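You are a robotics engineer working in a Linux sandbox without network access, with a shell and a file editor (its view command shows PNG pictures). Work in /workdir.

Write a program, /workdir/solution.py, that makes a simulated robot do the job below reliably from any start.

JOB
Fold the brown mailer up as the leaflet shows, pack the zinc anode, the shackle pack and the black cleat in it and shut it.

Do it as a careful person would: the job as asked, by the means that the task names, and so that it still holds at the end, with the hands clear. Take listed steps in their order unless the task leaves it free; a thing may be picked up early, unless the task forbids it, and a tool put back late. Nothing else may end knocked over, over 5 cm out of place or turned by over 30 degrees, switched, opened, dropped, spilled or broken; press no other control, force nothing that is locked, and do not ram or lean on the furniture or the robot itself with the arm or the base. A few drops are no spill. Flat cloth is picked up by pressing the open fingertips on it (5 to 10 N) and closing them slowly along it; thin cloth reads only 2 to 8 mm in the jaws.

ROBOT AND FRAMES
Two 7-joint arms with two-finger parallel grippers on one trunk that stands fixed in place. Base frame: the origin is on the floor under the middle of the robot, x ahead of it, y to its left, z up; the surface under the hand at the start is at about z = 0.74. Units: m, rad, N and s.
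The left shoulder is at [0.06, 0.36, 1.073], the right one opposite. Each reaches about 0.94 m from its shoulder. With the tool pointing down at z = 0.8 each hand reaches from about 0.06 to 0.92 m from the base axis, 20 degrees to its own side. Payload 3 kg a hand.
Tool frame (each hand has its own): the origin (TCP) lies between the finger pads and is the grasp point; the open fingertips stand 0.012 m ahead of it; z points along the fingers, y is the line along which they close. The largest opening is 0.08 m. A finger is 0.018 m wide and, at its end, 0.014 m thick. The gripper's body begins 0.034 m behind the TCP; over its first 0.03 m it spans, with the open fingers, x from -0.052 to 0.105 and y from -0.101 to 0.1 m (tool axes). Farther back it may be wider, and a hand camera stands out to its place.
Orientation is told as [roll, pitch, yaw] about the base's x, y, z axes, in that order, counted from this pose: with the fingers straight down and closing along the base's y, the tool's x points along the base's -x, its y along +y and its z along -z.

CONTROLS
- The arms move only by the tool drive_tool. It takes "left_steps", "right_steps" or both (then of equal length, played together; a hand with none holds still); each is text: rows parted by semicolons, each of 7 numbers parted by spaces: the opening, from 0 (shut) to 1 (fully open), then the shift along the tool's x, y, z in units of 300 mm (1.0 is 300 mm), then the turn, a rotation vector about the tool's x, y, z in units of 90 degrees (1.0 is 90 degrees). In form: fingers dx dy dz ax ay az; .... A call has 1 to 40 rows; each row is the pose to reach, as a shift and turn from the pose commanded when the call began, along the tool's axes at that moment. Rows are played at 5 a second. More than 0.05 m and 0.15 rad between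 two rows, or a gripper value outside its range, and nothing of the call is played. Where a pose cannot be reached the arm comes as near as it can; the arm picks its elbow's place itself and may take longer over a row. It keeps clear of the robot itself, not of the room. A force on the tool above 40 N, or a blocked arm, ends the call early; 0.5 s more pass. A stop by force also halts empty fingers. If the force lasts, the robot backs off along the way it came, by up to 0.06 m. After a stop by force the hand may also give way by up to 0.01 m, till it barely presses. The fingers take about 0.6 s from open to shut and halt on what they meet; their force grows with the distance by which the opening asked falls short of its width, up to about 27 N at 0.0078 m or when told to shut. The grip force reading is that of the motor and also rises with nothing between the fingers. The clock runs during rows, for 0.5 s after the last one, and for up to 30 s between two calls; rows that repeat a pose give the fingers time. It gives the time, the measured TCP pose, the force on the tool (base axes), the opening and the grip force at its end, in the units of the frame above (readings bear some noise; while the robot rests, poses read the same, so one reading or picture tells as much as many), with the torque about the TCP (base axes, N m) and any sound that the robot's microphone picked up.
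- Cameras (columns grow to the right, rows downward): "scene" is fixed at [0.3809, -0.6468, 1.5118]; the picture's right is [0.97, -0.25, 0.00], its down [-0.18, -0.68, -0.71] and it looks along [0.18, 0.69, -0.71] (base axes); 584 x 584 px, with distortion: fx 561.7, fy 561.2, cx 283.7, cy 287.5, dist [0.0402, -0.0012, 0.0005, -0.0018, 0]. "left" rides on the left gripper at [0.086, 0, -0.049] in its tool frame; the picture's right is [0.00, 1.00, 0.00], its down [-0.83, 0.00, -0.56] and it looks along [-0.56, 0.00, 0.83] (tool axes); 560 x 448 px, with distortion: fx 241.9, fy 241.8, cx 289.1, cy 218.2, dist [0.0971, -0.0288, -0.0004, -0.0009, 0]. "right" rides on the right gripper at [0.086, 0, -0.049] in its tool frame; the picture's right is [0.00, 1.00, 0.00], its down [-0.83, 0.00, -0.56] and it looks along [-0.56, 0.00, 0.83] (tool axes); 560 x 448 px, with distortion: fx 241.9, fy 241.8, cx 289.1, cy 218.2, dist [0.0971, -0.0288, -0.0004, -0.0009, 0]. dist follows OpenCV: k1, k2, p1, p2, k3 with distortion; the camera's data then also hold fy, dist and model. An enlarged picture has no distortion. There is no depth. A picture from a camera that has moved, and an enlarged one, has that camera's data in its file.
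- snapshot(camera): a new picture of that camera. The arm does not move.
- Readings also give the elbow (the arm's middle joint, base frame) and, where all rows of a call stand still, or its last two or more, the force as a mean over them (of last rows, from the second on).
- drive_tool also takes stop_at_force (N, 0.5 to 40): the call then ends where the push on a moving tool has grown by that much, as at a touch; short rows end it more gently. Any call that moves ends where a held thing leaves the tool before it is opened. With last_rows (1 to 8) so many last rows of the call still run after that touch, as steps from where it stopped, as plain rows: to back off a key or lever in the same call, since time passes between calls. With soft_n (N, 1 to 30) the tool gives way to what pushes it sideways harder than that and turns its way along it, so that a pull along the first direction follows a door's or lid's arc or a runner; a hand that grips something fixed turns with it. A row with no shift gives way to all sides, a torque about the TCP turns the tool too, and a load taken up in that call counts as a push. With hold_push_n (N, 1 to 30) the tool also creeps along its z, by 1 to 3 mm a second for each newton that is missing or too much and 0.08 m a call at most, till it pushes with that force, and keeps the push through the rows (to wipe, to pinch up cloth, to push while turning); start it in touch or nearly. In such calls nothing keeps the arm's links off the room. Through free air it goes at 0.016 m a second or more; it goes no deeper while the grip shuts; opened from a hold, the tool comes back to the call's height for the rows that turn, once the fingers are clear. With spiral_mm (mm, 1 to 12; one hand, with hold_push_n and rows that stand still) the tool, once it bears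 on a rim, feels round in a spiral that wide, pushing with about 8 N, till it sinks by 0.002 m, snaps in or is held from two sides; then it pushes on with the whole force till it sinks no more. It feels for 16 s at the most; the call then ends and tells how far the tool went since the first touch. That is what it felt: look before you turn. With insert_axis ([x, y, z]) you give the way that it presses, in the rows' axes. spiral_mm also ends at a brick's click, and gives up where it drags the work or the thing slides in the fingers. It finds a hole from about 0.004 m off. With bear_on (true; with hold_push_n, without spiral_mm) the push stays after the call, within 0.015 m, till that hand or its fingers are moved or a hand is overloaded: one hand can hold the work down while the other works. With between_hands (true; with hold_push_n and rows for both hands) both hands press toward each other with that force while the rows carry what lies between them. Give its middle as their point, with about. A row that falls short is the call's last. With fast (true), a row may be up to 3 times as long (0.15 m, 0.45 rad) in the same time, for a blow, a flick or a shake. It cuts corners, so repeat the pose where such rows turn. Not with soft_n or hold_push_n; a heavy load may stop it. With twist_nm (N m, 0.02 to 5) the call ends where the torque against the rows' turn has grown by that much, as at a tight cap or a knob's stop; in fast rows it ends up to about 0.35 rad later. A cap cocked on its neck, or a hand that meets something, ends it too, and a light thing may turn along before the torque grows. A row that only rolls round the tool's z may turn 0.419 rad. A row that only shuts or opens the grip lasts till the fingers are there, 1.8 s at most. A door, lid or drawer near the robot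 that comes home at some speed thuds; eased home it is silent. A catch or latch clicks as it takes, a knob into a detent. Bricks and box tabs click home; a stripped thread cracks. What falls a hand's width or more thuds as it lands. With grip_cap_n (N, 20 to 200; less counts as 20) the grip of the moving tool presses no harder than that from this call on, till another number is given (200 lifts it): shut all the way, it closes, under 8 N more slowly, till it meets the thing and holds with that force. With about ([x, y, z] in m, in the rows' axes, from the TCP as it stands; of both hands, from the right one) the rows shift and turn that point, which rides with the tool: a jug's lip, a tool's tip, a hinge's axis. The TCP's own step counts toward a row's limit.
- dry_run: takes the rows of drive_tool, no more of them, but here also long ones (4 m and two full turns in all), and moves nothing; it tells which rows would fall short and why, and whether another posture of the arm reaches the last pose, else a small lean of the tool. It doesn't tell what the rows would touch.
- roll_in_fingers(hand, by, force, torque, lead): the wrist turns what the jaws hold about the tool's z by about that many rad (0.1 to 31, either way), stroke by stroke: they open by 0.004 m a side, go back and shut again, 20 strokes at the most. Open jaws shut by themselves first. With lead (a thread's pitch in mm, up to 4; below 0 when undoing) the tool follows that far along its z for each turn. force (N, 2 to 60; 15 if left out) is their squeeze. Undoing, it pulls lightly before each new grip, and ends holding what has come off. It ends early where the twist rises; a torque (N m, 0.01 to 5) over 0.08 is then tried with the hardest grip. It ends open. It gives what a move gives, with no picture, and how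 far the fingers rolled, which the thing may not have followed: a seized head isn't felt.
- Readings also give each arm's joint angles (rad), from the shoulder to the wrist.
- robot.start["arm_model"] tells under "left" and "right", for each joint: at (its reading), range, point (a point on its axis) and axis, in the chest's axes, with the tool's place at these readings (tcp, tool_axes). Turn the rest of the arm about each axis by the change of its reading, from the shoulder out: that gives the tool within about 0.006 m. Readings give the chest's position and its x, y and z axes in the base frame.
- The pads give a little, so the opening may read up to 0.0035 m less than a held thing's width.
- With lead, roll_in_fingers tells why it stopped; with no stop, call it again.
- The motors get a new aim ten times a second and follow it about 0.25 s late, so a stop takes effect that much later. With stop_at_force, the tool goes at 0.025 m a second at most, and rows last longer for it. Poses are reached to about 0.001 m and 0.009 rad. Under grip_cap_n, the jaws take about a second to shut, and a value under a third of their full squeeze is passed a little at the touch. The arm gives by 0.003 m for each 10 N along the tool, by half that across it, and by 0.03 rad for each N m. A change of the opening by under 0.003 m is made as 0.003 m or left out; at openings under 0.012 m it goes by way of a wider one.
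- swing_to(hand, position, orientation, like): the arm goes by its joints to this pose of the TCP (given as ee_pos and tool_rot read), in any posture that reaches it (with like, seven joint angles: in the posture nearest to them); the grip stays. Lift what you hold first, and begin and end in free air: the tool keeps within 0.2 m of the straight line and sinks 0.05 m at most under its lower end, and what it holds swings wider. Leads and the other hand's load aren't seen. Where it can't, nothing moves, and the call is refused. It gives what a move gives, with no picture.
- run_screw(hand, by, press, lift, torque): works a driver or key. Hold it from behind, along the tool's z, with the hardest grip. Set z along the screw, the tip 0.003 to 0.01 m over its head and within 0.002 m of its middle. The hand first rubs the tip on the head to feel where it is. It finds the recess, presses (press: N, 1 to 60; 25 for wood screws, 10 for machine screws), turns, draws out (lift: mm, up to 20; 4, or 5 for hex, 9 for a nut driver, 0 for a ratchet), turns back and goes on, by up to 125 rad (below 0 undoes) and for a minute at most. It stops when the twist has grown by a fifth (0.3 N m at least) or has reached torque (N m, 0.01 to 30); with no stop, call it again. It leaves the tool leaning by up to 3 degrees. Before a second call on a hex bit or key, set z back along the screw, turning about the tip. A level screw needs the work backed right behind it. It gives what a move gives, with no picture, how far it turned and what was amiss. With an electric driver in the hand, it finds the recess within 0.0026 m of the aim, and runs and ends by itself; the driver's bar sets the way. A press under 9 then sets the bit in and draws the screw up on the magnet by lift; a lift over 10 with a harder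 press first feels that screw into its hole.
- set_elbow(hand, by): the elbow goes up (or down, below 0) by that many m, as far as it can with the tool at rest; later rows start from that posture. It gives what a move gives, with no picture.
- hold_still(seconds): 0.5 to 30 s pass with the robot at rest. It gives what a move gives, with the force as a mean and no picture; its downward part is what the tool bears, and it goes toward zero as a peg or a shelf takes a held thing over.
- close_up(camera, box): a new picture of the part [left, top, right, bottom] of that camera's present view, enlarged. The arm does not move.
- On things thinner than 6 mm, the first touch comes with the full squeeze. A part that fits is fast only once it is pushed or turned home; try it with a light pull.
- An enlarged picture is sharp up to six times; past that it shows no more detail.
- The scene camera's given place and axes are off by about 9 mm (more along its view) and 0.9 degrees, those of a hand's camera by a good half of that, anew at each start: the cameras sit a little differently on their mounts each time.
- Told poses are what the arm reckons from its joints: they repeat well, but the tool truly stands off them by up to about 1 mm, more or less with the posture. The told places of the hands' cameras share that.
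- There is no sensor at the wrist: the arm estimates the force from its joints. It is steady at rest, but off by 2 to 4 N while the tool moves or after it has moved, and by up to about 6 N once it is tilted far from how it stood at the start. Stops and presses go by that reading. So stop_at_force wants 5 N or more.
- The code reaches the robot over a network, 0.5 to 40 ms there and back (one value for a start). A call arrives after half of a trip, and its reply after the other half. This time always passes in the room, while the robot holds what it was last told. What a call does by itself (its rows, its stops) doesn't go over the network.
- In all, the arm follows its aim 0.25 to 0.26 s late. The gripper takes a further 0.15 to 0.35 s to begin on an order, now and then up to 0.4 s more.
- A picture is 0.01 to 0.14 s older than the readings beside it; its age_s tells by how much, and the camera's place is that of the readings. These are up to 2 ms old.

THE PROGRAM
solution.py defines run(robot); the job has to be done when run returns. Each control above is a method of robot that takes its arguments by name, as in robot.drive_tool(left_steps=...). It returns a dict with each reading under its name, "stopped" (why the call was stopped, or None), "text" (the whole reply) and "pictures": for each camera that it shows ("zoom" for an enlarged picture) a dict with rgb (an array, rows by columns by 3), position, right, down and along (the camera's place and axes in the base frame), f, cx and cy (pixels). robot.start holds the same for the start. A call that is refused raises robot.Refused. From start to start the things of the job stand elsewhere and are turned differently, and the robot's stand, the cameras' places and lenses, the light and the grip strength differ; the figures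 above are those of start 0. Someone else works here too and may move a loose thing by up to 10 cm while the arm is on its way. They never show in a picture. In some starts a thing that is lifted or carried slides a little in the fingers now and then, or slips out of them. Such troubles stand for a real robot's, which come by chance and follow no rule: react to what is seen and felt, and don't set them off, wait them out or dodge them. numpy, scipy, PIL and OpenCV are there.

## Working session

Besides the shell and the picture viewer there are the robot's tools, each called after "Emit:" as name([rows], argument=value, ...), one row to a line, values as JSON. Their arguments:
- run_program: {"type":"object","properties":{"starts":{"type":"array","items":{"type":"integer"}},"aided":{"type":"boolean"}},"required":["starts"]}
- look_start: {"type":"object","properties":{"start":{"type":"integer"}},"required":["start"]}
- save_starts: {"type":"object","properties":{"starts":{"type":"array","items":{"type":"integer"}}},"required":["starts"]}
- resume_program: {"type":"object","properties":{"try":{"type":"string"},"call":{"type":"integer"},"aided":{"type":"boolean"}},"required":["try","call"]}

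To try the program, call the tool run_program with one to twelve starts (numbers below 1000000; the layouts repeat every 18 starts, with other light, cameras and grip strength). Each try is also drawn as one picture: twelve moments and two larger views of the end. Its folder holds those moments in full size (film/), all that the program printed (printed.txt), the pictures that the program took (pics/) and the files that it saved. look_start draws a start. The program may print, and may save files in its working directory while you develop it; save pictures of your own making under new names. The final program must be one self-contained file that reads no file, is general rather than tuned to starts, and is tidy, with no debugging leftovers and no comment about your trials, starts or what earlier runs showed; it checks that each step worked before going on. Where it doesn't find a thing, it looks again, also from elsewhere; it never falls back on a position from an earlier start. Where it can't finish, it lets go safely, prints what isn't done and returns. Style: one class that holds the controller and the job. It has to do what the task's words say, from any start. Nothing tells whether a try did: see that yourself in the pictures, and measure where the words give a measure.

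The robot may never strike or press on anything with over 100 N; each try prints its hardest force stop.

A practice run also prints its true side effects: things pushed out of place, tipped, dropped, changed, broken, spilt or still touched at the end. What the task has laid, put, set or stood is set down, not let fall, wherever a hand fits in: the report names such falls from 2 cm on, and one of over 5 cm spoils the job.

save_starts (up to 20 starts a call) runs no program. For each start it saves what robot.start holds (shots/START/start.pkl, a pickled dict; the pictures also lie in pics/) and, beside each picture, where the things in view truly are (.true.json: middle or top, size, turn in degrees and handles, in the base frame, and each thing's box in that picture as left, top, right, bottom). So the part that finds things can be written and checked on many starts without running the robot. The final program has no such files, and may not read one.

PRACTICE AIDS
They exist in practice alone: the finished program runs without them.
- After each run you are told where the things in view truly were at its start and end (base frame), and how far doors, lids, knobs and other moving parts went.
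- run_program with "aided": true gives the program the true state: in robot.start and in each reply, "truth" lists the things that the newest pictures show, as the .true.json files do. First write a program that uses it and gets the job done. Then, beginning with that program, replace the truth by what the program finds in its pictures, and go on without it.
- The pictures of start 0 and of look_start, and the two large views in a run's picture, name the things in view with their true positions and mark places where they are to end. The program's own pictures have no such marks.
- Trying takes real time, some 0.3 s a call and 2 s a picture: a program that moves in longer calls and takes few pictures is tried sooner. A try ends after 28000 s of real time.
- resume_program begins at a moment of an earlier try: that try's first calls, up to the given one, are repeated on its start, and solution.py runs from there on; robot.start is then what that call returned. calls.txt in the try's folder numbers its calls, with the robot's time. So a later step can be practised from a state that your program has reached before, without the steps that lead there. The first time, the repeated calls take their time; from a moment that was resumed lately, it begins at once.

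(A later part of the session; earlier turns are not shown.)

```bash
cd /workdir; ls runs | tail -8; cat runs/052_start39/log.txt | tail -50; ls runs/052_start39 runs/052_start39/pics | head -60
```

```text
051_start30
051_start31
051_start32
051_start33
052_start36
052_start39
052_start44
052_start50
#206 at lid t472 Bw=68 LBe=80 LFe=85 Low=41 Lwt=7 RBe=80 | d(-0.1 0.2 0) -0.1 t0 | l(0 -1 0) r(-0 0 -1)
#207 lid gripped 0.0029 t474 Bw=74 LBe=80 LFe=85 Low=41 Lwt=7 RBe=80 | d(-0.1 -1.8 1) -1.1 t0 | l(0 -1 0) r(-1 0 0)
#208 off right [ 1.2 -0.6  4.4] [0.5 0.2 9.9]
#208 upright t476 Bw=86 LBe=80 LFe=85 Low=39 Lwt=7 lid=4 RBe=80 | d(0.9 -1.8 1) -0.1 t0 | l(0 -1 0) r(0 0 10)
#209 flap 70 t479 Bw=86 LBe=86 LFe=85 Liw=2 Low=64 Lwt=8 lid=4 RBe=80 | d(0.9 -2.8 1) -0.1 t0 | l(-0 1 0) r(-0 0 9)
#210 turned t484 Bw=86 LBe=88 LFe=88 Liw=5 Low=81 Lwt=11 lid=4 RBe=80 | d(-0.1 -1.8 1) -1.1 t0 | l(0 0 0) r(-1 1 10)
#211 rolled t491 Bw=86 Fw=85 LBe=89 LFe=90 Liw=66 Low=89 Lwt=95 lid=4 | d(0.9 -3.8 1) 0.9 t0 | l(1 -2 2) r(-1 1 10)
#212 eased g0.0205 z0.0284 9N t493 Bw=86 Fw=85 LBe=89 LFe=89 Liw=71 Low=89 Lwt=92 lid=4 | d(-1.1 -3.8 1) -0.1 t0 | l(2 -4 0) r(-1 2 10)
#213 !! stopped in row 1 (left hand): the held thing left the tool; the commanded pose is now the measured one  
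#215 !! stopped in row 1 (left hand): the held thing left the tool; the commanded pose is now the measured one  
#216 closed g0.0097 z0.0279 2N t496 Bw=87 Fw=85 LBe=90 LFe=90 Liw=100 Low=90 Lwt=80 lid=3 | d(-0.1 -3.8 1) -0.1 t0 | l(-1 -0 1) r(-1 -0 -0)
#217 !!   ['heard: click, click']
#217 lower g0.0097 z0.0248 2N t497 Bw=87 Fw=87 LBe=90 LFe=90 Liw=98 Low=90 Lwt=82 lid=3 | d(-0.1 -3.8 0) -0.1 t0 | l(0 -1 2) r(-2 0 0)
#218 pressed g0.0097 z0.0199 2N t498 Bw=88 Fw=88 LBe=90 LFe=90 Liw=97 Low=90 Lwt=83 lid=2 | d(-0.1 -2.8 0) -0.1 t0 | l(-2 1 6) r(-2 0 1)
#221 side done t504 Bw=88 Fw=88 RBe=80 RFe=86 | d(-0.1 -1.8 1) -0.1 t0 | l(0 0 -1) r(-0 -0 -0)
#226 located 1.00 t512 Bw=88 Fw=88 LBe=90 Liw=96 Low=90 Lwt=84 RBe=80 | d(-0.5 0.6 0) -0.3 t0 at [ 0.537 -0.018] -89.7 | l(0 1 0) r(-0 -1 -2)
#232 tilted t526 Bw=88 Fw=90 LBe=90 LFe=90 Liw=96 Low=90 Lwt=84 RBe=80 RFe=86 | d(-0.4 7.5 23) 0.7 t23 | l(0 1 0) r(-1 1 -1)
#235 under t532 Bw=88 Fw=90 LBe=90 LFe=90 Liw=96 Low=90 Lwt=84 | d(-2.4 6.6 23) -0.3 t24 | l(-0 6 2) r(1 -5 -2)
#236 flap 40 t534 Bw=88 Fw=91 LBe=90 LFe=90 Liw=96 Low=90 Lwt=84 RFe=86 Riw=7 Row=20 Rwt=9 | d(-2.4 7.6 23) 0.7 t23 | l(1 3 1) r(-2 -2 -0)
#237 level t536 Bw=89 Fw=89 LBe=90 LFe=90 Liw=96 Low=90 Lwt=84 RFe=86 Riw=4 Row=22 Rwt=6 | d(-1.4 9.6 10) 5.7 t6 | l(3 -0 6) r(-3 0 -1)
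#238 flap 70 t539 Fw=90 LBe=90 LFe=90 Liw=96 Low=90 Lwt=84 RFe=86 Row=6 | d(3.5 0.5 8) -0.3 t4 | l(-0 1 5) r(-2 0 -0)
#239 turned t544 Fw=90 LBe=90 LFe=90 Liw=96 Low=90 Lwt=84 RBe=80 RFe=86 Row=6 | d(3.5 0.5 7) -0.3 t4 | l(-0 1 6) r(-1 0 -0)
#240 rolled t551 Bw=88 Fw=90 LBe=90 LFe=90 Liw=96 Low=90 Lwt=84 RBe=80 RFe=87 Row=6 | d(3.5 0.5 7) -0.3 t4 | l(-0 1 6) r(-0 2 -2)
#241 eased g0.0202 z0.0279 0N t552 Fw=90 LBe=90 LFe=90 Liw=96 Low=90 Lwt=84 RBe=80 RFe=87 Row=6 | d(3.5 0.5 7) -0.3 t4 | l(-0 1 5) r(0 1 -2)
#243 closed g0.0101 z0.0279 0N t555 Fw=90 LBe=90 LFe=90 Liw=96 Low=90 Lwt=84 RBe=80 RFe=88 Row=6 | d(3.5 0.5 7) -0.3 t4 | l(-0 1 5) r(0 1 -2)
#244 lower g0.0101 z0.0241 0N t556 Fw=90 LBe=90 LFe=90 Liw=96 Low=90 Lwt=84 RBe=80 RFe=89 Row=6 | d(3.5 0.5 6) -0.3 t4 | l(-0 -0 5) r(1 2 -0)
#245 pressed g0.0101 z0.0185 0N t557 Fw=90 LBe=90 LFe=90 Liw=96 Low=90 Lwt=84 RBe=80 RFe=89 Row=6 | d(1.5 0.5 3) -0.3 t2 | l(-1 -0 1) r(0 2 0)
#246 eased g0.0209 z0.0286 0N t559 Fw=90 LBe=90 LFe=90 Liw=96 Low=90 Lwt=84 RBe=80 RFe=87 Row=6 | d(1.6 1.5 4) -0.3 t2 | l(-0 0 1) r(-1 1 -2)
#248 closed g0.0101 z0.0283 0N t561 Fw=90 LBe=90 LFe=90 Liw=96 Low=90 Lwt=84 RBe=80 RFe=87 Row=6 | d(1.6 1.5 4) -0.3 t2 | l(-0 1 1) r(-1 1 -1)
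#249 lower g0.0101 z0.0233 0N t562 Fw=90 LBe=90 LFe=90 Liw=96 Low=90 Lwt=84 RBe=80 RFe=87 Row=6 | d(1.5 0.5 4) -0.3 t2 | l(-0 1 1) r(-1 1 -1)
#250 pressed g0.0101 z0.0188 0N t563 Fw=90 LBe=90 LFe=90 Liw=96 Low=90 Lwt=84 RBe=80 RFe=87 Row=6 | d(1.5 0.5 3) -0.3 t2 | l(-0 0 2) r(-2 -0 1)
#251 eased g0.0202 z0.0282 0N t565 Fw=90 LBe=90 LFe=90 Liw=96 Low=90 Lwt=84 RBe=80 RFe=87 Row=6 | d(1.5 0.5 4) -0.3 t2 | l(-1 1 3) r(-2 -0 0)
#253 closed g0.0101 z0.0284 0N t568 Fw=90 LBe=90 LFe=90 Liw=96 Low=90 Lwt=84 RBe=80 RFe=87 Row=6 | d(1.5 0.5 4) -0.3 t2 | l(-0 1 2) r(-2 0 -0)
#254 lower g0.0101 z0.0243 0N t568 Fw=90 LBe=90 LFe=90 Liw=96 Low=90 Lwt=84 RBe=80 RFe=87 Row=6 | d(1.5 0.5 4) -0.3 t2 | l(-0 1 2) r(-2 1 -1)
#255 pressed g0.0101 z0.0183 0N t570 Fw=90 LBe=90 LFe=90 Liw=96 Low=90 Lwt=84 RBe=80 RFe=87 Row=6 | d(0.5 0.5 3) -0.3 t2 | l(-0 0 2) r(-1 1 1)
#256 eased g0.0202 z0.0282 0N t571 Fw=90 LBe=90 LFe=90 Liw=96 Low=90 Lwt=84 RBe=80 RFe=87 Row=6 | d(1.5 0.5 4) -0.3 t2 | l(-1 0 2) r(-1 2 -0)
#258 closed g0.0086 z0.0281 0N t574 Fw=90 LBe=90 LFe=90 Liw=96 Low=90 Lwt=84 RBe=80 RFe=87 Row=6 | d(0.5 0.5 4) -0.3 t2 | l(-1 1 2) r(-1 2 -0)
#259 lower g0.0086 z0.0243 0N t575 Fw=90 LBe=90 LFe=90 Liw=96 Low=90 Lwt=84 RBe=80 RFe=87 Row=6 | d(0.5 0.5 4) -0.3 t2 | l(-1 1 2) r(-1 1 -1)
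#260 pressed g0.0086 z0.0188 0N t576 Fw=90 LBe=90 LFe=90 Liw=96 Low=90 Lwt=84 RBe=80 RFe=87 Row=6 | d(0.5 0.5 3) -0.3 t2 | l(-1 0 2) r(-2 -0 0)
#261 eased g0.0184 z0.0276 0N t577 Fw=90 LBe=90 LFe=90 Liw=96 Low=90 Lwt=84 RBe=80 RFe=87 Row=6 | d(0.5 0.5 4) -0.3 t2 | l(-1 1 1) r(-2 0 -1)
#263 closed g0.0090 z0.0277 0N t580 Fw=90 LBe=90 LFe=90 Liw=96 Low=90 Lwt=84 RBe=80 RFe=87 Row=6 | d(0.5 0.5 4) -0.3 t2 | l(-1 1 2) r(-2 1 -1)
#264 lower g0.0090 z0.0238 0N t581 Fw=90 LBe=90 LFe=90 Liw=96 Low=90 Lwt=84 RBe=80 RFe=87 Row=6 | d(0.5 0.5 4) -0.3 t2 | l(-1 1 2) r(-1 0 -1)
#265 pressed g0.0090 z0.0180 0N t582 Fw=90 LBe=90 LFe=90 Liw=96 Low=90 Lwt=84 RBe=80 RFe=87 Row=6 | d(0.5 0.5 3) -0.3 t2 | l(-1 0 2) r(-0 0 -1)
#266 eased g0.0209 z0.0282 0N t584 Fw=90 LBe=90 LFe=90 Liw=96 Low=90 Lwt=84 RBe=80 RFe=87 Row=6 | d(0.5 0.5 3) -0.3 t2 | l(-1 1 2) r(-0 0 -2)
#268 closed g0.0101 z0.0281 0N t587 Fw=90 LBe=90 LFe=90 Liw=96 Low=90 Lwt=84 RBe=80 RFe=87 Row=6 | d(0.5 0.5 3) -0.3 t2 | l(-1 0 2) r(-1 1 -0)
#269 lower g0.0101 z0.0241 0N t588 Fw=90 LBe=90 LFe=90 Liw=96 Low=90 Lwt=84 RBe=80 RFe=87 Row=6 | d(0.5 0.5 3) -0.3 t2 | l(-1 0 2) r(0 1 -0)
#270 pressed g0.0101 z0.0184 0N t589 Fw=90 LBe=90 LFe=90 Liw=96 Low=90 Lwt=84 RBe=80 RFe=86 Row=6 | d(0.5 0.5 3) -0.3 t2 | l(-1 1 2) r(0 0 -0)
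FAILED a side wall did not lock
#275 end t591 Bw=88 Fw=90 LBe=90 Liw=96 Low=90 Lwt=84 RBe=80 RFe=86 Row=6 | d(0.5 0.5 3) -0.3 t2 | l(-1 1 1) r(0 0 -1) [ 0.3  0.5  0.3  2.3  1.6  0.5 -2.5] [ 0.8  0.4 -0.3  2.3  0.2  0.5  0.3]
STATE {'edge': np.float64(0.278), 'lane': np.float64(-0.02), 'mat': [np.float64(-0.4059999999999998), np.float64(0.32999999999999974)], 'mount': {-1: [-0.00825, -0.00549, 0.01342, 0.00173, -0.00092, -0.00753], 1: [-0.00302, -0.00337, 0.00109, -0.00096, -0.00532, -0.00208]}}
runs/052_start39:
calls.txt
film
film.png
log.txt
pics
printed.txt
solution.py

runs/052_start39/pics:
000_left.json
000_left.png
000_right.json
000_right.png
000_scene.json
000_scene.png
005_right.json
005_right.png
007_right.json
007_right.png
010_right.json
010_right.png
015_left.json
015_left.png
017_left.json
017_left.png
020_left.json
020_left.png
025_left.json
025_left.png
040_right.json
040_right.png
053_left.json
053_left.png
075_right.json
075_right.png
100_right.json
100_right.png
122_right.json
122_right.png
147_right.json
147_right.png
167_right.json
167_right.png
266_right.json
266_right.png
315_scene.json
315_scene.png
316_left.json
316_left.png
317_right.json
317_right.png
```

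```bash
cd /workdir; cat runs/052_start44/log.txt | cut -c1-220
```

```text
#17 survey 0.86 edge 0.3290 mat [-0.406  0.33 ] mounts [-14.288  -3.174  -3.09    1.397  -2.052  -3.076] [ 3.287 -1.28   7.042  1.936  0.041 -5.707] t29  | d(0.3 0.1 0) 0.2 t0 at [ 0.606 -0.002] 105.8 | l(1 -1 1) r(2 1 -
#17 spot zinc anode 0.98 [  0.632   0.294 150.   ] t29 true [0.631, 0.295, 0.748] 150.0 | d(0.3 0.1 0) 0.2 t0 | l(1 -1 1) r(2 1 -1)
#17 spot shackle pack 0.92 [ 0.416 -0.357 70.   ] t29 true [0.416, -0.361, 0.748] 68.0 | d(0.3 0.1 0) 0.2 t0 | l(1 -1 1) r(2 1 -1)
#17 spot black cleat 0.99 [ 0.425  0.161 80.   ] t29 true [0.418, 0.168, 0.748] 71.0 | d(0.3 0.1 0) 0.2 t0 | l(1 -1 1) r(2 1 -1)
#20 found black cleat 0.95 [ 0.418  0.167 70.942] t39 true [0.418, 0.168, 0.748] 71.0 | d(0.3 0.1 0) 0.2 t0 | l(-1 -0 3) r(-1 -0 -0)
#23 gripped 0.0133 t44  | d(0.3 0.1 0) 0.2 t0 | l(0 -1 2) r(-1 -0 -1)
#27 parked black cleat [0.42 0.27 0.  ] t51 true [0.419, 0.27, 0.748] 0.0 | d(0.3 0.1 0) 0.2 t0 | l(0 0 1) r(-2 0 -1)
#37 located 0.82 t85  | d(-0.5 0.5 1) -0.3 t0 at [0.479 0.029] -164.7 | l(-0 1 3) r(-1 1 1)
#43 off left [0.3 1.1 2.3] [2.3 1.6 7.3]
#47 located 0.72 t114  | d(0.9 -1.6 1) -0.4 t0 at [ 0.398 -0.019] -91.6 | l(-0 -1 2) r(-2 1 -2)
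#55 off left [ 0.5 -0.1  6.2] [-4.8  3.5 20.8]
#55 under t132  | d(0.8 1.4 0) 0.6 t0 | l(-5 4 21) r(-2 0 -1)
#56 front 25 t135 Fw=25 | d(1.8 3.4 1) 0.6 t1 | l(-0 2 20) r(-4 -2 -1)
#57 front 65 t137 Fw=62 | d(1.8 3.4 1) 0.6 t0 | l(-0 1 20) r(-1 -0 -4)
#58 front 105 t139 Fw=101 | d(1.8 4.4 0) 0.6 t0 | l(-0 1 19) r(-5 3 3)
#59 off right [-1.5  0.9  5. ] [-5.4  0.7 13.5]
#59 front 145 t142 Fw=139 LFe=-7 RFe=-7 | d(1.8 4.4 0) 0.6 t0 | l(0 1 19) r(-5 1 14)
#60 held t156 Fw=141 LFe=-12 RFe=-12 | d(1.8 4.4 0) 0.6 t0 | l(1 1 19) r(-5 1 12)
#61 front done t158 Fw=84 | d(1.8 4.4 0) 0.6 t0 | l(1 1 18) r(-1 2 0)
#67 located 1.00 t172 Fw=84 | d(0.7 -0.2 0) -0.1 t0 at [ 0.401 -0.02 ] -90.9 | l(-1 -1 2) r(-2 -1 -0)
#75 carried t195 Fw=84 | d(0.0 0.0 1) -0.2 t0 | l(-1 -1 2) r(-1 1 0)
#82 carried t211 Fw=84 | d(0.0 0.0 1) 0.0 t0 | l(-0 -0 2) r(-2 0 0)
#85 located 1.00 t217 Fw=84 | d(-0.1 1.4 1) 0.1 t0 at [ 0.544 -0.02 ] 69.9 | l(-1 0 1) r(-2 -1 -1)
#90 off left [0.6 0.5 5.5] [-4.2  0.8 13.2]
#93 under t235 Fw=83 | d(3.0 -7.0 1) 2.1 t0 | l(2 1 11) r(-4 0 -2)
#94 back 22 t238 Bw=12 Fw=83 lid=10 Riw=2 Rwt=2 tuck=3 | d(2.8 -12.4 11) 3.1 t4 | l(2 -1 11) r(-1 1 -2)
#95 back 52 t240 Bw=38 Fw=83 lid=13 Riw=2 tuck=4 | d(2.6 -14.6 6) 4.1 t2 | l(2 -2 11) r(-4 2 -1)
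#96 back 82 t242 Bw=69 Fw=83 lid=12 Row=-2 tuck=4 | d(2.6 -14.6 1) 4.1 t1 | l(2 -2 11) r(-1 2 0)
#97 back 112 t245 Bw=103 lid=7 tuck=2 | d(2.6 -14.6 1) 4.1 t0 | l(2 -2 10) r(-1 -0 1)
#98 back 142 t248 Bw=136 Fw=83 lid=6 | d(2.6 -14.6 0) 4.1 t0 | l(1 -2 12) r(0 3 3)
#99 held t260 Bw=137 Fw=83 LBe=-3 lid=6 RBe=-3 | d(2.6 -14.6 1) 4.1 t0 | l(2 -2 11) r(-0 4 4)
#100 back done t264 Bw=79 Fw=83 | d(2.9 -15.6 1) 4.1 t0 | l(2 -2 11) r(-1 1 0)
#106 located 1.00 t279 Bw=78 Fw=83 | d(-0.6 1.3 0) -0.4 t0 at [ 0.56  -0.023] 74.4 | l(-1 -0 1) r(-0 -1 -1)
#113 carried t301 Bw=71 Fw=84 | d(-1.5 0.6 0) 0.1 t0 | l(0 -1 1) r(-0 -1 1)
#120 carried t316 Bw=70 Fw=84 | d(-1.0 0.0 0) 0.0 t0 | l(-0 0 0) r(-1 1 2)
#123 located 1.00 t323 Bw=70 Fw=84 | d(0.4 -0.9 0) 0.2 t0 at [ 0.541 -0.019] -90.2 | l(1 -0 1) r(-1 2 -1)
#132 behind t338 Fw=90 RBe=6 | d(-0.6 0.1 1) 0.2 t0 | l(-0 0 0) r(-0 -0 -0)
#133 ear 30 t340 Bw=93 Fw=90 RBe=22 | d(-0.6 0.1 1) -0.8 t0 | l(-0 1 0) r(0 -4 -0)
#134 ear 60 t343 Bw=91 Fw=90 RBe=57 | d(-0.6 0.1 1) 0.2 t0 | l(0 1 1) r(2 -2 -0)
#135 ear 90 t345 Bw=86 Fw=90 RBe=91 | d(-0.6 1.1 1) 0.2 t0 | l(-1 1 1) r(-2 -1 1)
#136 ear 120 t347 Bw=80 Fw=89 RBe=119 | d(-0.6 1.1 1) 0.2 t0 | l(-1 1 1) r(-1 1 1)
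#137 ear 150 t348 Bw=66 Fw=89 RBe=140 | d(-0.6 1.1 1) 0.2 t0 | l(-1 1 2) r(-2 0 -0)
#140 ear done t359 Fw=90 RBe=81 | d(-0.6 0.1 1) 0.2 t0 | l(0 -1 1) r(-1 -0 -0)
#142 behind t364 Bw=67 Fw=90 RBe=81 RFe=2 | d(-0.6 0.1 1) 0.2 t0 | l(-0 0 1) r(-1 1 -1)
#143 ear 30 t366 Bw=68 Fw=90 RBe=81 RFe=25 | d(-1.6 3.1 1) 1.2 t0 | l(2 -0 1) r(-4 -1 -0)
#144 ear 60 t367 Bw=68 Fw=90 RBe=80 RFe=59 | d(-1.6 1.1 1) 1.2 t0 | l(1 1 1) r(-1 0 0)
#145 ear 90 t369 Fw=90 RBe=80 RFe=100 | d(-1.6 1.1 1) 0.2 t0 | l(1 2 1) r(-1 -2 2)
#146 ear 120 t370 Bw=68 Fw=90 RBe=80 RFe=124 | d(-0.6 0.1 1) 0.2 t0 | l(-0 2 1) r(-1 -0 1)
#147 ear 150 t372 Bw=68 Fw=90 RBe=80 RFe=150 | d(-0.6 0.1 1) 0.2 t0 | l(-0 2 1) r(0 -2 -0)
#150 ear done t379 Fw=90 RBe=80 RFe=87 | d(-0.6 0.1 1) 0.2 t0 | l(-0 -0 0) r(-2 1 1)
#162 behind t400 Fw=90 LBe=6 RBe=80 RFe=86 | d(0.4 0.1 1) 0.2 t0 | l(0 1 1) r(-3 -1 -1)
#163 ear 30 t402 Bw=93 Fw=91 LBe=21 RBe=80 RFe=86 | d(0.4 -0.9 1) 0.2 t0 | l(2 1 0) r(-2 -2 -2)
#164 ear 60 t404 Bw=90 Fw=90 LBe=55 RBe=80 RFe=86 | d(1.4 0.1 1) 0.2 t0 | l(0 1 2) r(-2 -2 -2)
#165 ear 90 t408 Bw=85 Fw=90 LBe=91 RBe=80 RFe=86 | d(0.4 0.1 1) 0.2 t0 | l(-1 2 -1) r(-2 -3 -2)
#166 ear 120 t409 Bw=79 Fw=90 LBe=120 RBe=80 RFe=86 | d(1.4 0.1 1) 0.2 t0 | l(-1 1 1) r(-1 -3 -2)
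#167 ear 150 t411 Bw=66 Fw=90 LBe=141 RBe=80 RFe=86 | d(1.4 1.1 1) 0.2 t0 | l(-2 0 1) r(-1 -2 -1)
#170 ear done t422 Fw=90 LBe=81 RBe=80 RFe=86 | d(0.4 0.1 1) 0.2 t0 | l(-1 -1 1) r(-2 -0 -0)
#172 behind t427 Bw=68 Fw=90 LBe=81 RBe=80 RFe=86 | d(0.4 0.1 1) 0.2 t0 | l(-1 -0 2) r(-2 0 -1)
#173 ear 30 t429 Bw=69 Fw=90 LBe=81 LFe=27 RBe=80 RFe=86 | d(2.4 2.1 1) -0.8 t0 | l(-4 -1 3) r(0 0 -1)
#174 ear 60 t430 Bw=69 Fw=90 LBe=81 LFe=58 RBe=80 RFe=86 | d(1.4 1.1 1) -0.8 t0 | l(-2 1 3) r(0 -1 -1)
#175 ear 90 t432 Fw=90 LBe=81 LFe=98 RBe=80 RFe=86 | d(1.4 1.1 1) 0.2 t0 | l(-0 2 2) r(0 -2 -1)
#176 ear 120 t433 Bw=69 Fw=90 LBe=81 LFe=121 RBe=80 RFe=86 | d(0.4 0.1 1) 0.2 t0 | l(1 0 2) r(-2 -1 -1)
#177 ear 150 t435 Bw=69 Fw=90 LBe=81 LFe=149 RBe=80 RFe=86 | d(0.4 0.1 1) 0.2 t0 | l(1 0 2) r(-1 -1 0)
#180 ear done t442 Fw=90 LBe=81 LFe=86 RBe=80 RFe=86 | d(0.4 0.1 1) 0.2 t0 | l(-0 -1 0) r(-1 -0 -0)
#182 tilted t446 Bw=70 Fw=90 LBe=81 LFe=86 RBe=80 RFe=86 | d(1.4 5.1 23) 0.2 t24 | l(-1 -0 1) r(-2 -0 -2)
#185 under t453 Bw=69 Fw=90 LFe=86 RBe=80 RFe=86 | d(3.4 5.1 23) 0.2 t24 | l(0 5 0) r(-3 -4 -1)
#186 flap 40 t456 Bw=68 Fw=91 LBe=81 LFe=86 Liw=12 Low=22 Lwt=15 RBe=80 RFe=86 | d(1.4 4.1 23) 0.2 t24 | l(0 4 4) r(-2 -5 -5)
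#187 level t458 Bw=68 Fw=89 LBe=81 LFe=85 Liw=7 Low=34 Lwt=10 RBe=80 RFe=86 | d(2.4 2.1 1) -0.8 t0 | l(0 -0 2) r(1 -1 -3)
#188 flap 90 t461 Fw=90 LBe=87 LFe=89 Liw=6 Low=84 Lwt=8 RBe=80 RFe=86 | d(1.4 0.1 1) 0.2 t0 | l(-1 -0 2) r(-1 -1 -2)
#190 flap 38 t466 Bw=69 Fw=90 LBe=81 LFe=86 Low=43 Lwt=3 RBe=80 RFe=86 | d(0.4 0.1 1) 0.2 t0 | l(1 -1 1) r(-2 -0 -2)
#193 at lid t470 Bw=69 LBe=81 LFe=86 Low=43 Lwt=3 RBe=80 | d(1.4 0.1 0) 0.2 t0 | l(-0 0 0) r(-0 -0 -2)
#194 lid gripped 0.0027 t472 Bw=75 LBe=81 LFe=86 Low=43 Lwt=3 RBe=80 | d(0.4 -0.9 1) -0.8 t0 | l(-0 1 0) r(-2 0 -2)
#195 off right [0.9 0.1 4.2] [-0.9 -0.5  8.4]
#195 upright t474 Bw=87 LBe=82 LFe=86 Low=41 Lwt=3 lid=3 RBe=80 | d(0.4 -0.9 1) 0.2 t0 | l(-0 1 0) r(-1 -0 8)
#196 flap 70 t477 Bw=87 LBe=87 LFe=86 Low=67 Lwt=3 lid=3 RBe=80 | d(1.4 -1.9 1) 0.2 t0 | l(0 0 1) r(-1 -2 5)
#197 turned t482 Bw=87 LBe=89 LFe=88 Liw=5 Low=84 Lwt=7 lid=3 RBe=80 | d(0.4 -0.9 1) -0.8 t0 | l(0 -0 1) r(-2 0 8)
#198 rolled t489 Bw=87 Fw=84 LBe=90 LFe=90 Liw=68 Low=90 Lwt=92 lid=3 | d(1.4 -1.9 0) 0.2 t0 | l(-1 -2 5) r(-0 -0 6)
#199 eased g0.0207 z0.0282 3N t491 Bw=87 Fw=84 LBe=89 LFe=89 Liw=72 Low=89 Lwt=92 lid=3 | d(-0.6 -1.9 1) 0.2 t0 | l(1 -4 2) r(-2 2 5)
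#201 closed g0.0105 z0.0292 6N t493 Bw=87 Fw=84 LBe=90 LFe=90 Liw=108 Low=90 Lwt=69 lid=3 | d(-1.6 -1.9 1) 0.2 t0 | l(-1 0 6) r(-2 3 6)
#202 !! stopped in row 2 (left hand): the held thing left the tool; the commanded pose is now the measured one  
#203 lower g0.0109 z0.0256 3N t496 Bw=87 Fw=84 LBe=90 LFe=90 Liw=108 Low=90 Lwt=69 lid=3 | d(-0.6 -2.9 0) 0.2 t0 | l(0 0 6) r(-3 -0 -4)
#204 off left [ 1.  -0.7  4. ] [-0.8  0.6 10.4]
#204 pressed g0.0112 z0.0220 4N t498 Bw=88 Fw=84 LBe=90 LFe=90 Liw=108 Low=90 Lwt=70 lid=3 | d(-0.6 -1.9 1) 0.2 t0 | l(-1 1 10) r(-3 -1 -4)
#205 eased g0.0201 z0.0280 1N t499 Bw=89 Fw=84 LBe=89 LFe=89 Liw=96 Low=89 Lwt=71 lid=3 | d(-0.6 -2.9 3) 0.2 t2 | l(0 -0 0) r(-2 -2 -0)
#207 closed g0.0095 z0.0284 3N t502 Bw=89 Fw=84 LBe=90 LFe=90 Liw=102 Low=90 Lwt=78 | d(0.4 -0.9 1) 0.2 t0 | l(-0 0 2) r(-2 -2 -2)
#208 !!   ['heard: click, click']
#208 lower g0.0095 z0.0260 3N t503 Bw=89 Fw=84 LBe=90 LFe=90 Liw=100 Low=90 Lwt=80 | d(0.4 -0.9 1) 0.2 t0 | l(-1 1 6) r(-2 -2 -2)
#209 off left [ 1.1 -0.2  2.8] [-1.4  0.5  8. ]
#209 pressed g0.0095 z0.0208 3N t504 Bw=89 Fw=88 LBe=90 LFe=90 Liw=99 Low=90 Lwt=81 | d(0.4 -0.9 1) 0.2 t0 | l(-1 0 8) r(-2 -2 -2)
#210 off left [ 1.1 -0.1  2.9] [ 0.2 -1.2  2.1]
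#211 off left [-0.7 -1.4 -3. ] [-1.3 -1.2  2.5]
#212 off left [-0.3 -1.1 -2.4] [0.3 0.5 2.4]
#212 side done t509 Bw=89 Fw=88 RBe=80 RFe=86 | d(-0.6 -0.9 1) 0.2 t0 | l(0 0 2) r(-0 -3 -1)
#217 located 1.00 t517 Bw=89 Fw=88 LBe=90 Liw=98 Low=90 Lwt=81 RBe=80 | d(-0.0 -0.2 0) -0.1 t0 at [ 0.54  -0.018] -89.9 | l(1 -1 1) r(-1 -0 0)
#223 tilted t531 Bw=89 Fw=90 LBe=90 LFe=90 Liw=98 Low=90 Lwt=81 RBe=80 RFe=86 | d(-0.0 4.8 23) -0.1 t24 | l(1 -1 1) r(-0 0 -1)
#226 off right [ 1.  -2.2  0.7] [ 0.4 -8.  -3.3]
#226 under t536 Bw=89 Fw=90 LBe=90 LFe=90 Liw=98 Low=90 Lwt=81 | d(-3.0 6.8 23) -0.1 t24 | l(-1 5 2) r(0 -8 -3)
#227 flap 40 t538 Bw=89 Fw=91 LBe=90 LFe=90 Liw=98 Low=90 Lwt=81 RFe=86 Riw=13 Row=23 Rwt=14 | d(-1.0 4.8 23) -1.1 t23 | l(-1 1 2) r(-0 -3 0)
#228 level t540 Bw=88 Fw=89 LBe=90 LFe=90 Liw=98 Low=90 Lwt=81 RFe=86 Riw=8 Row=35 Rwt=9 | d(-2.0 2.8 1) 0.9 t1 | l(0 1 3) r(-2 -2 -2)
#229 flap 70 t543 Fw=89 LBe=90 LFe=90 Liw=98 Low=90 Lwt=81 RFe=87 Riw=6 Row=65 Rwt=7 | d(-0.0 0.8 1) -0.1 t0 | l(-0 0 2) r(1 -2 -2)
#230 turned t548 Fw=90 LBe=90 LFe=90 Liw=98 Low=90 Lwt=81 RFe=89 Riw=5 Row=86 Rwt=5 | d(-1.0 0.8 1) -0.1 t0 | l(0 -1 2) r(-0 0 -2)
#231 rolled t556 Fw=90 LBe=90 LFe=90 Liw=98 Low=90 Lwt=81 RBe=90 RFe=90 Riw=57 Row=90 Rwt=99 | d(-0.0 -0.2 1) -0.1 t0 | l(-1 -1 1) r(-1 1 1)
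#232 eased g0.0218 z0.0278 10N t557 Fw=90 LBe=90 LFe=90 Liw=98 Low=90 Lwt=81 RBe=89 RFe=89 Riw=64 Row=89 Rwt=98 | d(2.0 -0.2 1) -0.1 t0 | l(-1 -3 2) r(-1 2 0)
#234 closed g0.0122 z0.0300 10N t560 Fw=90 LBe=90 LFe=90 Liw=98 Low=90 Lwt=81 RBe=90 RFe=90 Riw=104 Row=90 Rwt=71 | d(1.0 0.8 1) -0.1 t0 | l(0 -2 -0) r(-0 0 4)
#235 off right [0.5 0.3 5.9] [-3.7 -0.3 14.1]
#235 lower g0.0122 z0.0299 10N t561 Fw=90 LBe=90 LFe=90 Liw=98 Low=90 Lwt=81 RBe=90 RFe=90 Riw=104 Row=90 Rwt=70 | d(1.0 0.8 1) -0.1 t0 | l(1 -2 -0) r(-4 -0 14)
#236 off right [ 1.2 -0.1  5.6] [ 1.4  1.8 11. ]
#236 pressed g0.0116 z0.0236 7N t562 Fw=90 LBe=90 LFe=90 Liw=98 Low=90 Lwt=81 RBe=90 RFe=90 Riw=107 Row=90 Rwt=70 | d(1.0 0.8 1) -0.1 t0 | l(0 -2 -0) r(1 2 11)
#237 eased g0.0184 z0.0282 0N t564 Fw=90 LBe=90 LFe=90 Liw=98 Low=90 Lwt=81 RBe=90 RFe=90 Riw=105 Row=90 Rwt=70 | d(-0.0 -0.2 1) -0.1 t0 | l(-0 -0 1) r(-2 0 0)
#239 !! stopped in row 1 (right hand): the held thing left the tool; the commanded pose is now the measured one  
#240 !! stopped in row 1 (right hand): the held thing left the tool; the commanded pose is now the measured one  
#241 closed g0.0088 z0.0282 36N t568 Fw=90 LBe=90 LFe=90 Liw=98 Low=90 Lwt=81 RBe=90 RFe=90 Riw=109 Row=90 Rwt=71 | d(-0.0 -0.2 1) -0.1 t0 | l(0 0 2) r(-0 -1 -1)
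#242 off right [0.3 0.  3.9] [-3.4 -1.6  8.6]
#242 lower g0.0088 z0.0279 36N t569 Fw=90 LBe=90 LFe=90 Liw=98 Low=90 Lwt=81 RBe=90 RFe=90 Riw=109 Row=90 Rwt=71 | d(-1.0 0.8 1) -0.1 t0 | l(1 1 1) r(-3 -2 9)
#243 off right [0.4 0.1 9.8] [-9.  -5.  23.8]
#243 pressed g0.0088 z0.0278 36N t570 Fw=90 LBe=90 LFe=90 Liw=98 Low=90 Lwt=81 RBe=90 RFe=90 Riw=109 Row=90 Rwt=71 | d(-1.0 0.8 1) -0.1 t0 | l(2 1 1) r(-9 -5 24)
#244 !!   ['heard: click, click']
#244 eased g0.0201 z0.0283 0N t572 Fw=90 LBe=90 LFe=90 Liw=98 Low=90 Lwt=81 RBe=90 RFe=90 Riw=95 Row=90 Rwt=85 | d(-0.0 -0.2 1) -0.1 t0 | l(-0 1 1) r(-1 0 -0)
#246 closed g0.0095 z0.0282 3N t574 Fw=90 LBe=90 LFe=90 Liw=98 Low=90 Lwt=81 RBe=90 RFe=90 Riw=95 Row=90 Rwt=85 | d(-1.0 -0.2 1) -0.1 t0 | l(-1 2 1) r(0 -1 1)
#247 lower g0.0095 z0.0257 3N t575 Fw=90 LBe=90 LFe=90 Liw=98 Low=90 Lwt=81 RBe=90 RFe=90 Riw=95 Row=90 Rwt=86 | d(-1.0 0.8 1) -0.1 t0 | l(-0 2 1) r(0 -2 4)
#248 pressed g0.0095 z0.0197 3N t576 Fw=90 LBe=90 LFe=90 Liw=98 Low=90 Lwt=81 RBe=90 RFe=90 Riw=94 Row=90 Rwt=86 | d(-1.0 -0.2 1) -0.1 t0 | l(-0 2 1) r(-2 -2 4)
#251 off right [-0.7 -0.7 -2.4] [-1.9  1.6 -0.4]
#251 side done t581 Bw=89 Fw=90 LBe=90 LFe=90 Liw=98 Low=90 Lwt=81 RFe=90 Riw=94 | d(-0.0 0.8 1) -0.1 t0 | l(-1 1 3) r(-2 2 -0)
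#255 off right [-1.8  0.3 -1.7] [-1.  -0.7  0.1]
#256 located 0.99 t589 Bw=89 Fw=90 LBe=90 Liw=98 Lwt=81 Riw=94 Rwt=85 | d(-0.1 -3.2 0) 0.1 t0 at [ 0.543 -0.018] -90.1 | l(0 -2 2) r(-1 -1 0)
#257 off right [-0.9  0.3 -2.5] [-0.2  1.4 -0.5]
#260 found zinc anode 0.98 [  0.632   0.295 149.645] t596 true [0.631, 0.295, 0.748] 150.0 | d(-0.1 -3.2 0) 0.1 t0 | l(-0 -1 3) r(-1 1 0)
#263 gripped 0.0330 t602 LBe=90 Liw=98 Low=90 Lwt=81 | d(-0.1 -3.2 0) 0.1 t0 | l(0 1 3) r(-0 1 -0)
#267 lowered 0.0330 t610 Bw=89 Fw=90 LBe=90 LFe=90 Liw=98 Low=90 Lwt=81 RBe=90 Riw=94 Row=90 | d(-0.1 -3.2 0) 0.1 t0 | l(0 -1 -0) r(-0 1 -0)
#273 found shackle pack 0.93 [ 0.416 -0.359 67.614] t618 true [0.416, -0.361, 0.748] 68.0 | d(-0.1 -3.2 0) 0.1 t0 | l(-0 -1 2) r(-0 -2 -0)
#276 gripped 0.0394 t623 RBe=90 RFe=90 Riw=94 Row=90 Rwt=85 | d(-0.1 -3.2 0) 0.1 t0 | l(-0 -0 2) r(0 -3 -0)
#280 lowered 0.0394 t632 Bw=89 Fw=90 Liw=98 Low=90 RBe=90 RFe=90 Riw=94 Row=90 Rwt=85 | d(-0.1 -3.2 0) 0.1 t0 | l(-1 -1 2) r(-2 -0 -1)
#286 found black cleat 0.90 [ 0.42   0.269 -0.248] t640 true [0.419, 0.27, 0.748] 0.0 | d(-0.1 -3.2 0) 0.1 t0 | l(-0 -2 3) r(-1 0 0)
#289 gripped 0.0133 t644 LBe=90 LFe=90 Liw=98 Low=90 Lwt=81 | d(-0.1 -3.2 0) 0.1 t0 | l(-0 -0 1) r(0 2 -1)
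#293 lowered 0.0133 t652 Bw=89 Fw=90 LBe=90 LFe=90 Liw=98 Low=90 Lwt=81 RBe=90 Riw=94 | d(-0.1 -3.2 0) 0.1 t0 | l(-1 -1 2) r(-1 0 -0)
#298 located 1.00 t660 Bw=89 Fw=90 LBe=90 Liw=98 Lwt=81 Riw=94 Rwt=85 | d(-0.5 -2.8 0) 0.7 t0 at [ 0.543 -0.019] -90.7 | l(-1 -0 3) r(-0 -0 0)
#303 tuck held t670 Bw=89 Lwt=81 RBe=90 RFe=90 Riw=94 Row=90 Rwt=85 | d(-0.5 -2.8 0) 0.7 t0 | l(0 -1 3) r(-2 -2 -3)
#306 behind t676 Bw=90 Lwt=81 RBe=90 RFe=90 Riw=94 Row=90 Rwt=85 | d(-1.5 -0.8 0) -0.3 t0 | l(0 -1 2) r(-1 -2 -1)
#307 wing 45 t678 Bw=90 Lwt=81 RBe=90 RFe=90 Riw=94 Rlidwg=44 Row=90 Rwt=85 | d(-1.5 -2.8 1) -0.3 t0 | l(-1 -1 2) r(0 -4 -1)
#308 wing 90 t680 Bw=90 Fw=90 RBe=90 RFe=90 Riw=94 Rlidwg=88 Row=90 Rwt=85 | d(-2.5 -2.9 0) -0.3 t0 | l(-0 1 2) r(-2 -4 -2)
#309 wing 135 t682 Bw=90 Fw=90 RBe=90 RFe=90 Riw=94 Rlidwg=135 Row=90 Rwt=85 | d(-1.5 -1.8 1) -0.3 t0 | l(1 1 2) r(-3 -3 -3)
#311 flat 0.0116 t688 Bw=90 Fw=90 RBe=90 RFe=90 Riw=94 Rlidwg=160 Row=90 Rwt=85 | d(-1.5 1.2 1) -0.3 t0 | l(-1 -1 2) r(-0 -2 -2)
#313 wing done t691 Bw=90 Lwt=81 RBe=90 RFe=90 Riw=94 Rlidwg=93 Row=90 Rwt=85 | d(-1.5 1.2 0) -0.3 t0 | l(-1 -0 2) r(-2 -1 -1)
#320 tuck held t703 Bw=90 LBe=90 LFe=90 Liw=98 Low=90 Lwt=81 Rlidwg=93 Rwt=85 | d(-1.5 1.2 0) -0.3 t0 | l(1 -2 1) r(-1 -1 -1)
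#323 behind t708 Bw=90 LBe=90 LFe=90 Liw=98 Low=90 Lwt=81 Rlidwg=93 Rwt=85 | d(-1.5 1.2 1) -0.3 t0 | l(-0 -1 2) r(-1 -1 0)
#324 wing 45 t710 Bw=90 LBe=90 LFe=90 Liw=98 Llidwg=46 Low=90 Lwt=81 Rlidwg=93 Rwt=85 | d(-0.5 -0.8 0) 0.7 t0 | l(2 -1 1) r(-2 -0 1)
#325 wing 90 t712 Bw=90 Fw=90 LBe=90 LFe=90 Liw=98 Llidwg=92 Low=90 Lwt=81 Rlidwg=93 | d(-0.5 -0.8 1) 0.7 t0 | l(0 1 1) r(-0 -3 -1)
#326 wing 135 t714 Bw=90 Fw=90 LBe=90 LFe=90 Liw=98 Llidwg=137 Low=90 Lwt=81 Rlidwg=93 | d(-0.5 -1.8 1) 0.7 t0 | l(-1 1 2) r(-0 -3 -1)
#328 flat 0.0112 t720 Bw=90 Fw=90 LBe=90 LFe=90 Liw=98 Llidwg=162 Low=90 Lwt=81 Rlidwg=93 | d(-1.5 0.2 0) -0.3 t0 | l(-0 -2 3) r(-1 -0 1)
#330 wing done t723 Bw=90 LBe=90 LFe=90 Liw=98 Llidwg=94 Low=90 Lwt=81 Rlidwg=93 Rwt=85 | d(-1.5 1.2 1) -0.3 t0 | l(-1 -2 2) r(-1 -1 -1)
#333 off left [ 0.5 -0.   5.4] [-3.6  0.1 16.5]
#333 box held t727 Bw=90 Fw=90 LBe=90 LFe=90 Liw=98 Llidwg=94 Low=90 Lwt=81 Rlidwg=93 | d(-1.5 1.2 0) -0.3 t0 | l(-4 0 16) r(-1 -1 -1)
#338 tuck bent t738 Bw=89 Fw=90 LBe=90 LFe=90 Liw=98 Llidwg=94 Low=90 Lwt=81 Rlidwg=93 tuck=84 | d(-1.6 2.2 0) -0.3 t0 | l(-0 0 13) r(-2 0 0)
#341 tuck done t743 Bw=90 Fw=90 LBe=90 LFe=90 Liw=98 Llidwg=94 Low=90 Lwt=81 Rlidwg=93 tuck=46 | d(-1.6 2.2 0) -0.3 t0 | l(1 0 12) r(1 1 1)
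#343 over tuck t748 Bw=90 Fw=90 LBe=90 LFe=90 Liw=98 Llidwg=94 Low=90 Lwt=81 Rlidwg=93 tuck=46 | d(-1.6 2.2 0) -0.3 t0 | l(0 0 13) r(1 0 1)
#344 lid 9 t750 Bw=91 Fw=90 LBe=90 LFe=90 Liw=98 Llidwg=94 Low=90 Lwt=81 lid=7 Rlidwg=93 tuck=56 | d(-1.6 2.2 0) -0.3 t0 | l(0 0 12) r(0 1 -1)
#345 lid 18 t751 Bw=91 Fw=90 LBe=90 LFe=90 Liw=98 Llidwg=94 Low=90 Lwt=81 lid=15 Rlidwg=93 tuck=64 | d(-1.6 2.2 0) -0.3 t0 | l(0 1 12) r(0 -2 0)
#346 lid 28 t753 Bw=91 Fw=90 LBe=90 LFe=90 Liw=98 Llidwg=94 Low=90 Lwt=81 lid=26 Rlidwg=93 tuck=72 | d(-1.6 2.2 0) -0.3 t0 | l(1 0 11) r(-1 -1 3)
#347 lid 36 t755 Fw=90 LBe=90 LFe=90 Liw=98 Llidwg=94 Low=90 Lwt=81 lid=36 Rlidwg=93 Rwt=85 tuck=89 | d(-1.6 2.2 0) -0.3 t0 | l(1 0 12) r(-2 0 4)
#348 lid 42 t756 Fw=90 LBe=90 LFe=90 Liw=98 Llidwg=94 Low=90 Lwt=81 lid=42 Rlidwg=93 Rwt=85 tuck=102 | d(-1.6 2.2 0) -0.3 t0 | l(1 1 11) r(-4 -1 6)
#349 off right [-1.   0.7  3. ] [-4.6 -0.3  8.4]
#349 lid 48 t757 Fw=90 LBe=90 LFe=90 Liw=98 Llidwg=94 Low=90 Lwt=81 lid=51 Rlidwg=93 Rwt=85 tuck=111 | d(-1.6 2.2 0) -0.3 t0 | l(2 1 11) r(-5 -0 8)
#350 lid 56 t758 Fw=90 LBe=90 LFe=90 Liw=98 Llidwg=94 Low=90 Lwt=81 lid=58 Rlidwg=93 Rwt=85 tuck=114 | d(-1.6 2.2 0) -0.3 t0 | l(2 1 11) r(-4 0 5)
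#351 lid 65 t759 Bw=90 Fw=90 LBe=90 LFe=90 Liw=98 Llidwg=94 Low=90 Lwt=81 lid=67 Rlidwg=93 tuck=115 | d(-0.6 2.2 0) -0.3 t0 | l(2 1 10) r(-4 2 3)
#352 shut 70 t761 Fw=89 LBe=90 LFe=90 Liw=98 Llidwg=94 Low=90 Lwt=81 lid=65 Rlidwg=93 Rwt=85 tuck=105 | d(1.5 -4.8 0) -3.3 t0 | l(1 1 9) r(3 -3 2)
#353 shut 80 t762 Fw=89 LBe=90 LFe=90 Liw=98 Llidwg=94 Low=90 Lwt=81 lid=76 Rlidwg=93 Rwt=85 tuck=100 | d(1.5 -4.8 0) -3.3 t0 | l(1 1 9) r(-1 -0 3)
#354 shut 90 t762 Fw=89 LBe=90 LFe=90 Liw=98 Llidwg=94 Low=90 Lwt=81 lid=88 Rlidwg=93 Rwt=85 tuck=92 | d(1.5 -4.8 0) -3.3 t0 | l(1 1 9) r(1 1 2)
#356 lifted t767 Fw=89 LBe=90 LFe=90 Liw=98 Llidwg=94 Low=90 Lwt=81 lid=88 Rlidwg=93 Rwt=85 tuck=92 | d(1.5 -4.8 0) -3.3 t0 | l(0 2 9) r(-1 -1 -3)
#359 pressed t776 Fw=89 LBe=90 LFe=90 Liw=98 Llidwg=94 Low=90 Lwt=81 lid=90 Rlidwg=93 Rwt=85 tuck=89 | d(1.5 -4.8 0) -3.3 t0 | l(0 1 8) r(0 1 1)
#360 shut t777 Fw=89 LBe=90 LFe=90 Liw=98 Llidwg=94 Low=90 Lwt=81 lid=90 Rlidwg=93 Rwt=85 tuck=89 | d(1.5 -4.8 0) -3.3 t0 | l(0 2 8) r(-1 -0 0)
#364 located 1.00 t786 Bw=91 Fw=89 LBe=90 Liw=98 Llidwg=94 Lwt=81 lid=90 Riw=95 Rlidwg=93 Rwt=85 tuck=89 | d(-0.0 -0.6 0) 0.1 t0 at [ 0.539 -0.02 ] -94.1 | l(0 -1 2) r(-2 -1 -0)
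STATE {'edge': np.float64(0.32900000000000007), 'lane': np.float64(-0.02), 'mat': [np.float64(-0.4059999999999998), np.float64(0.32999999999999974)], 'mount': {-1: [-0.01429, -0.00317, -0.00309, 0.0014, -0.00205, -0.0030
```

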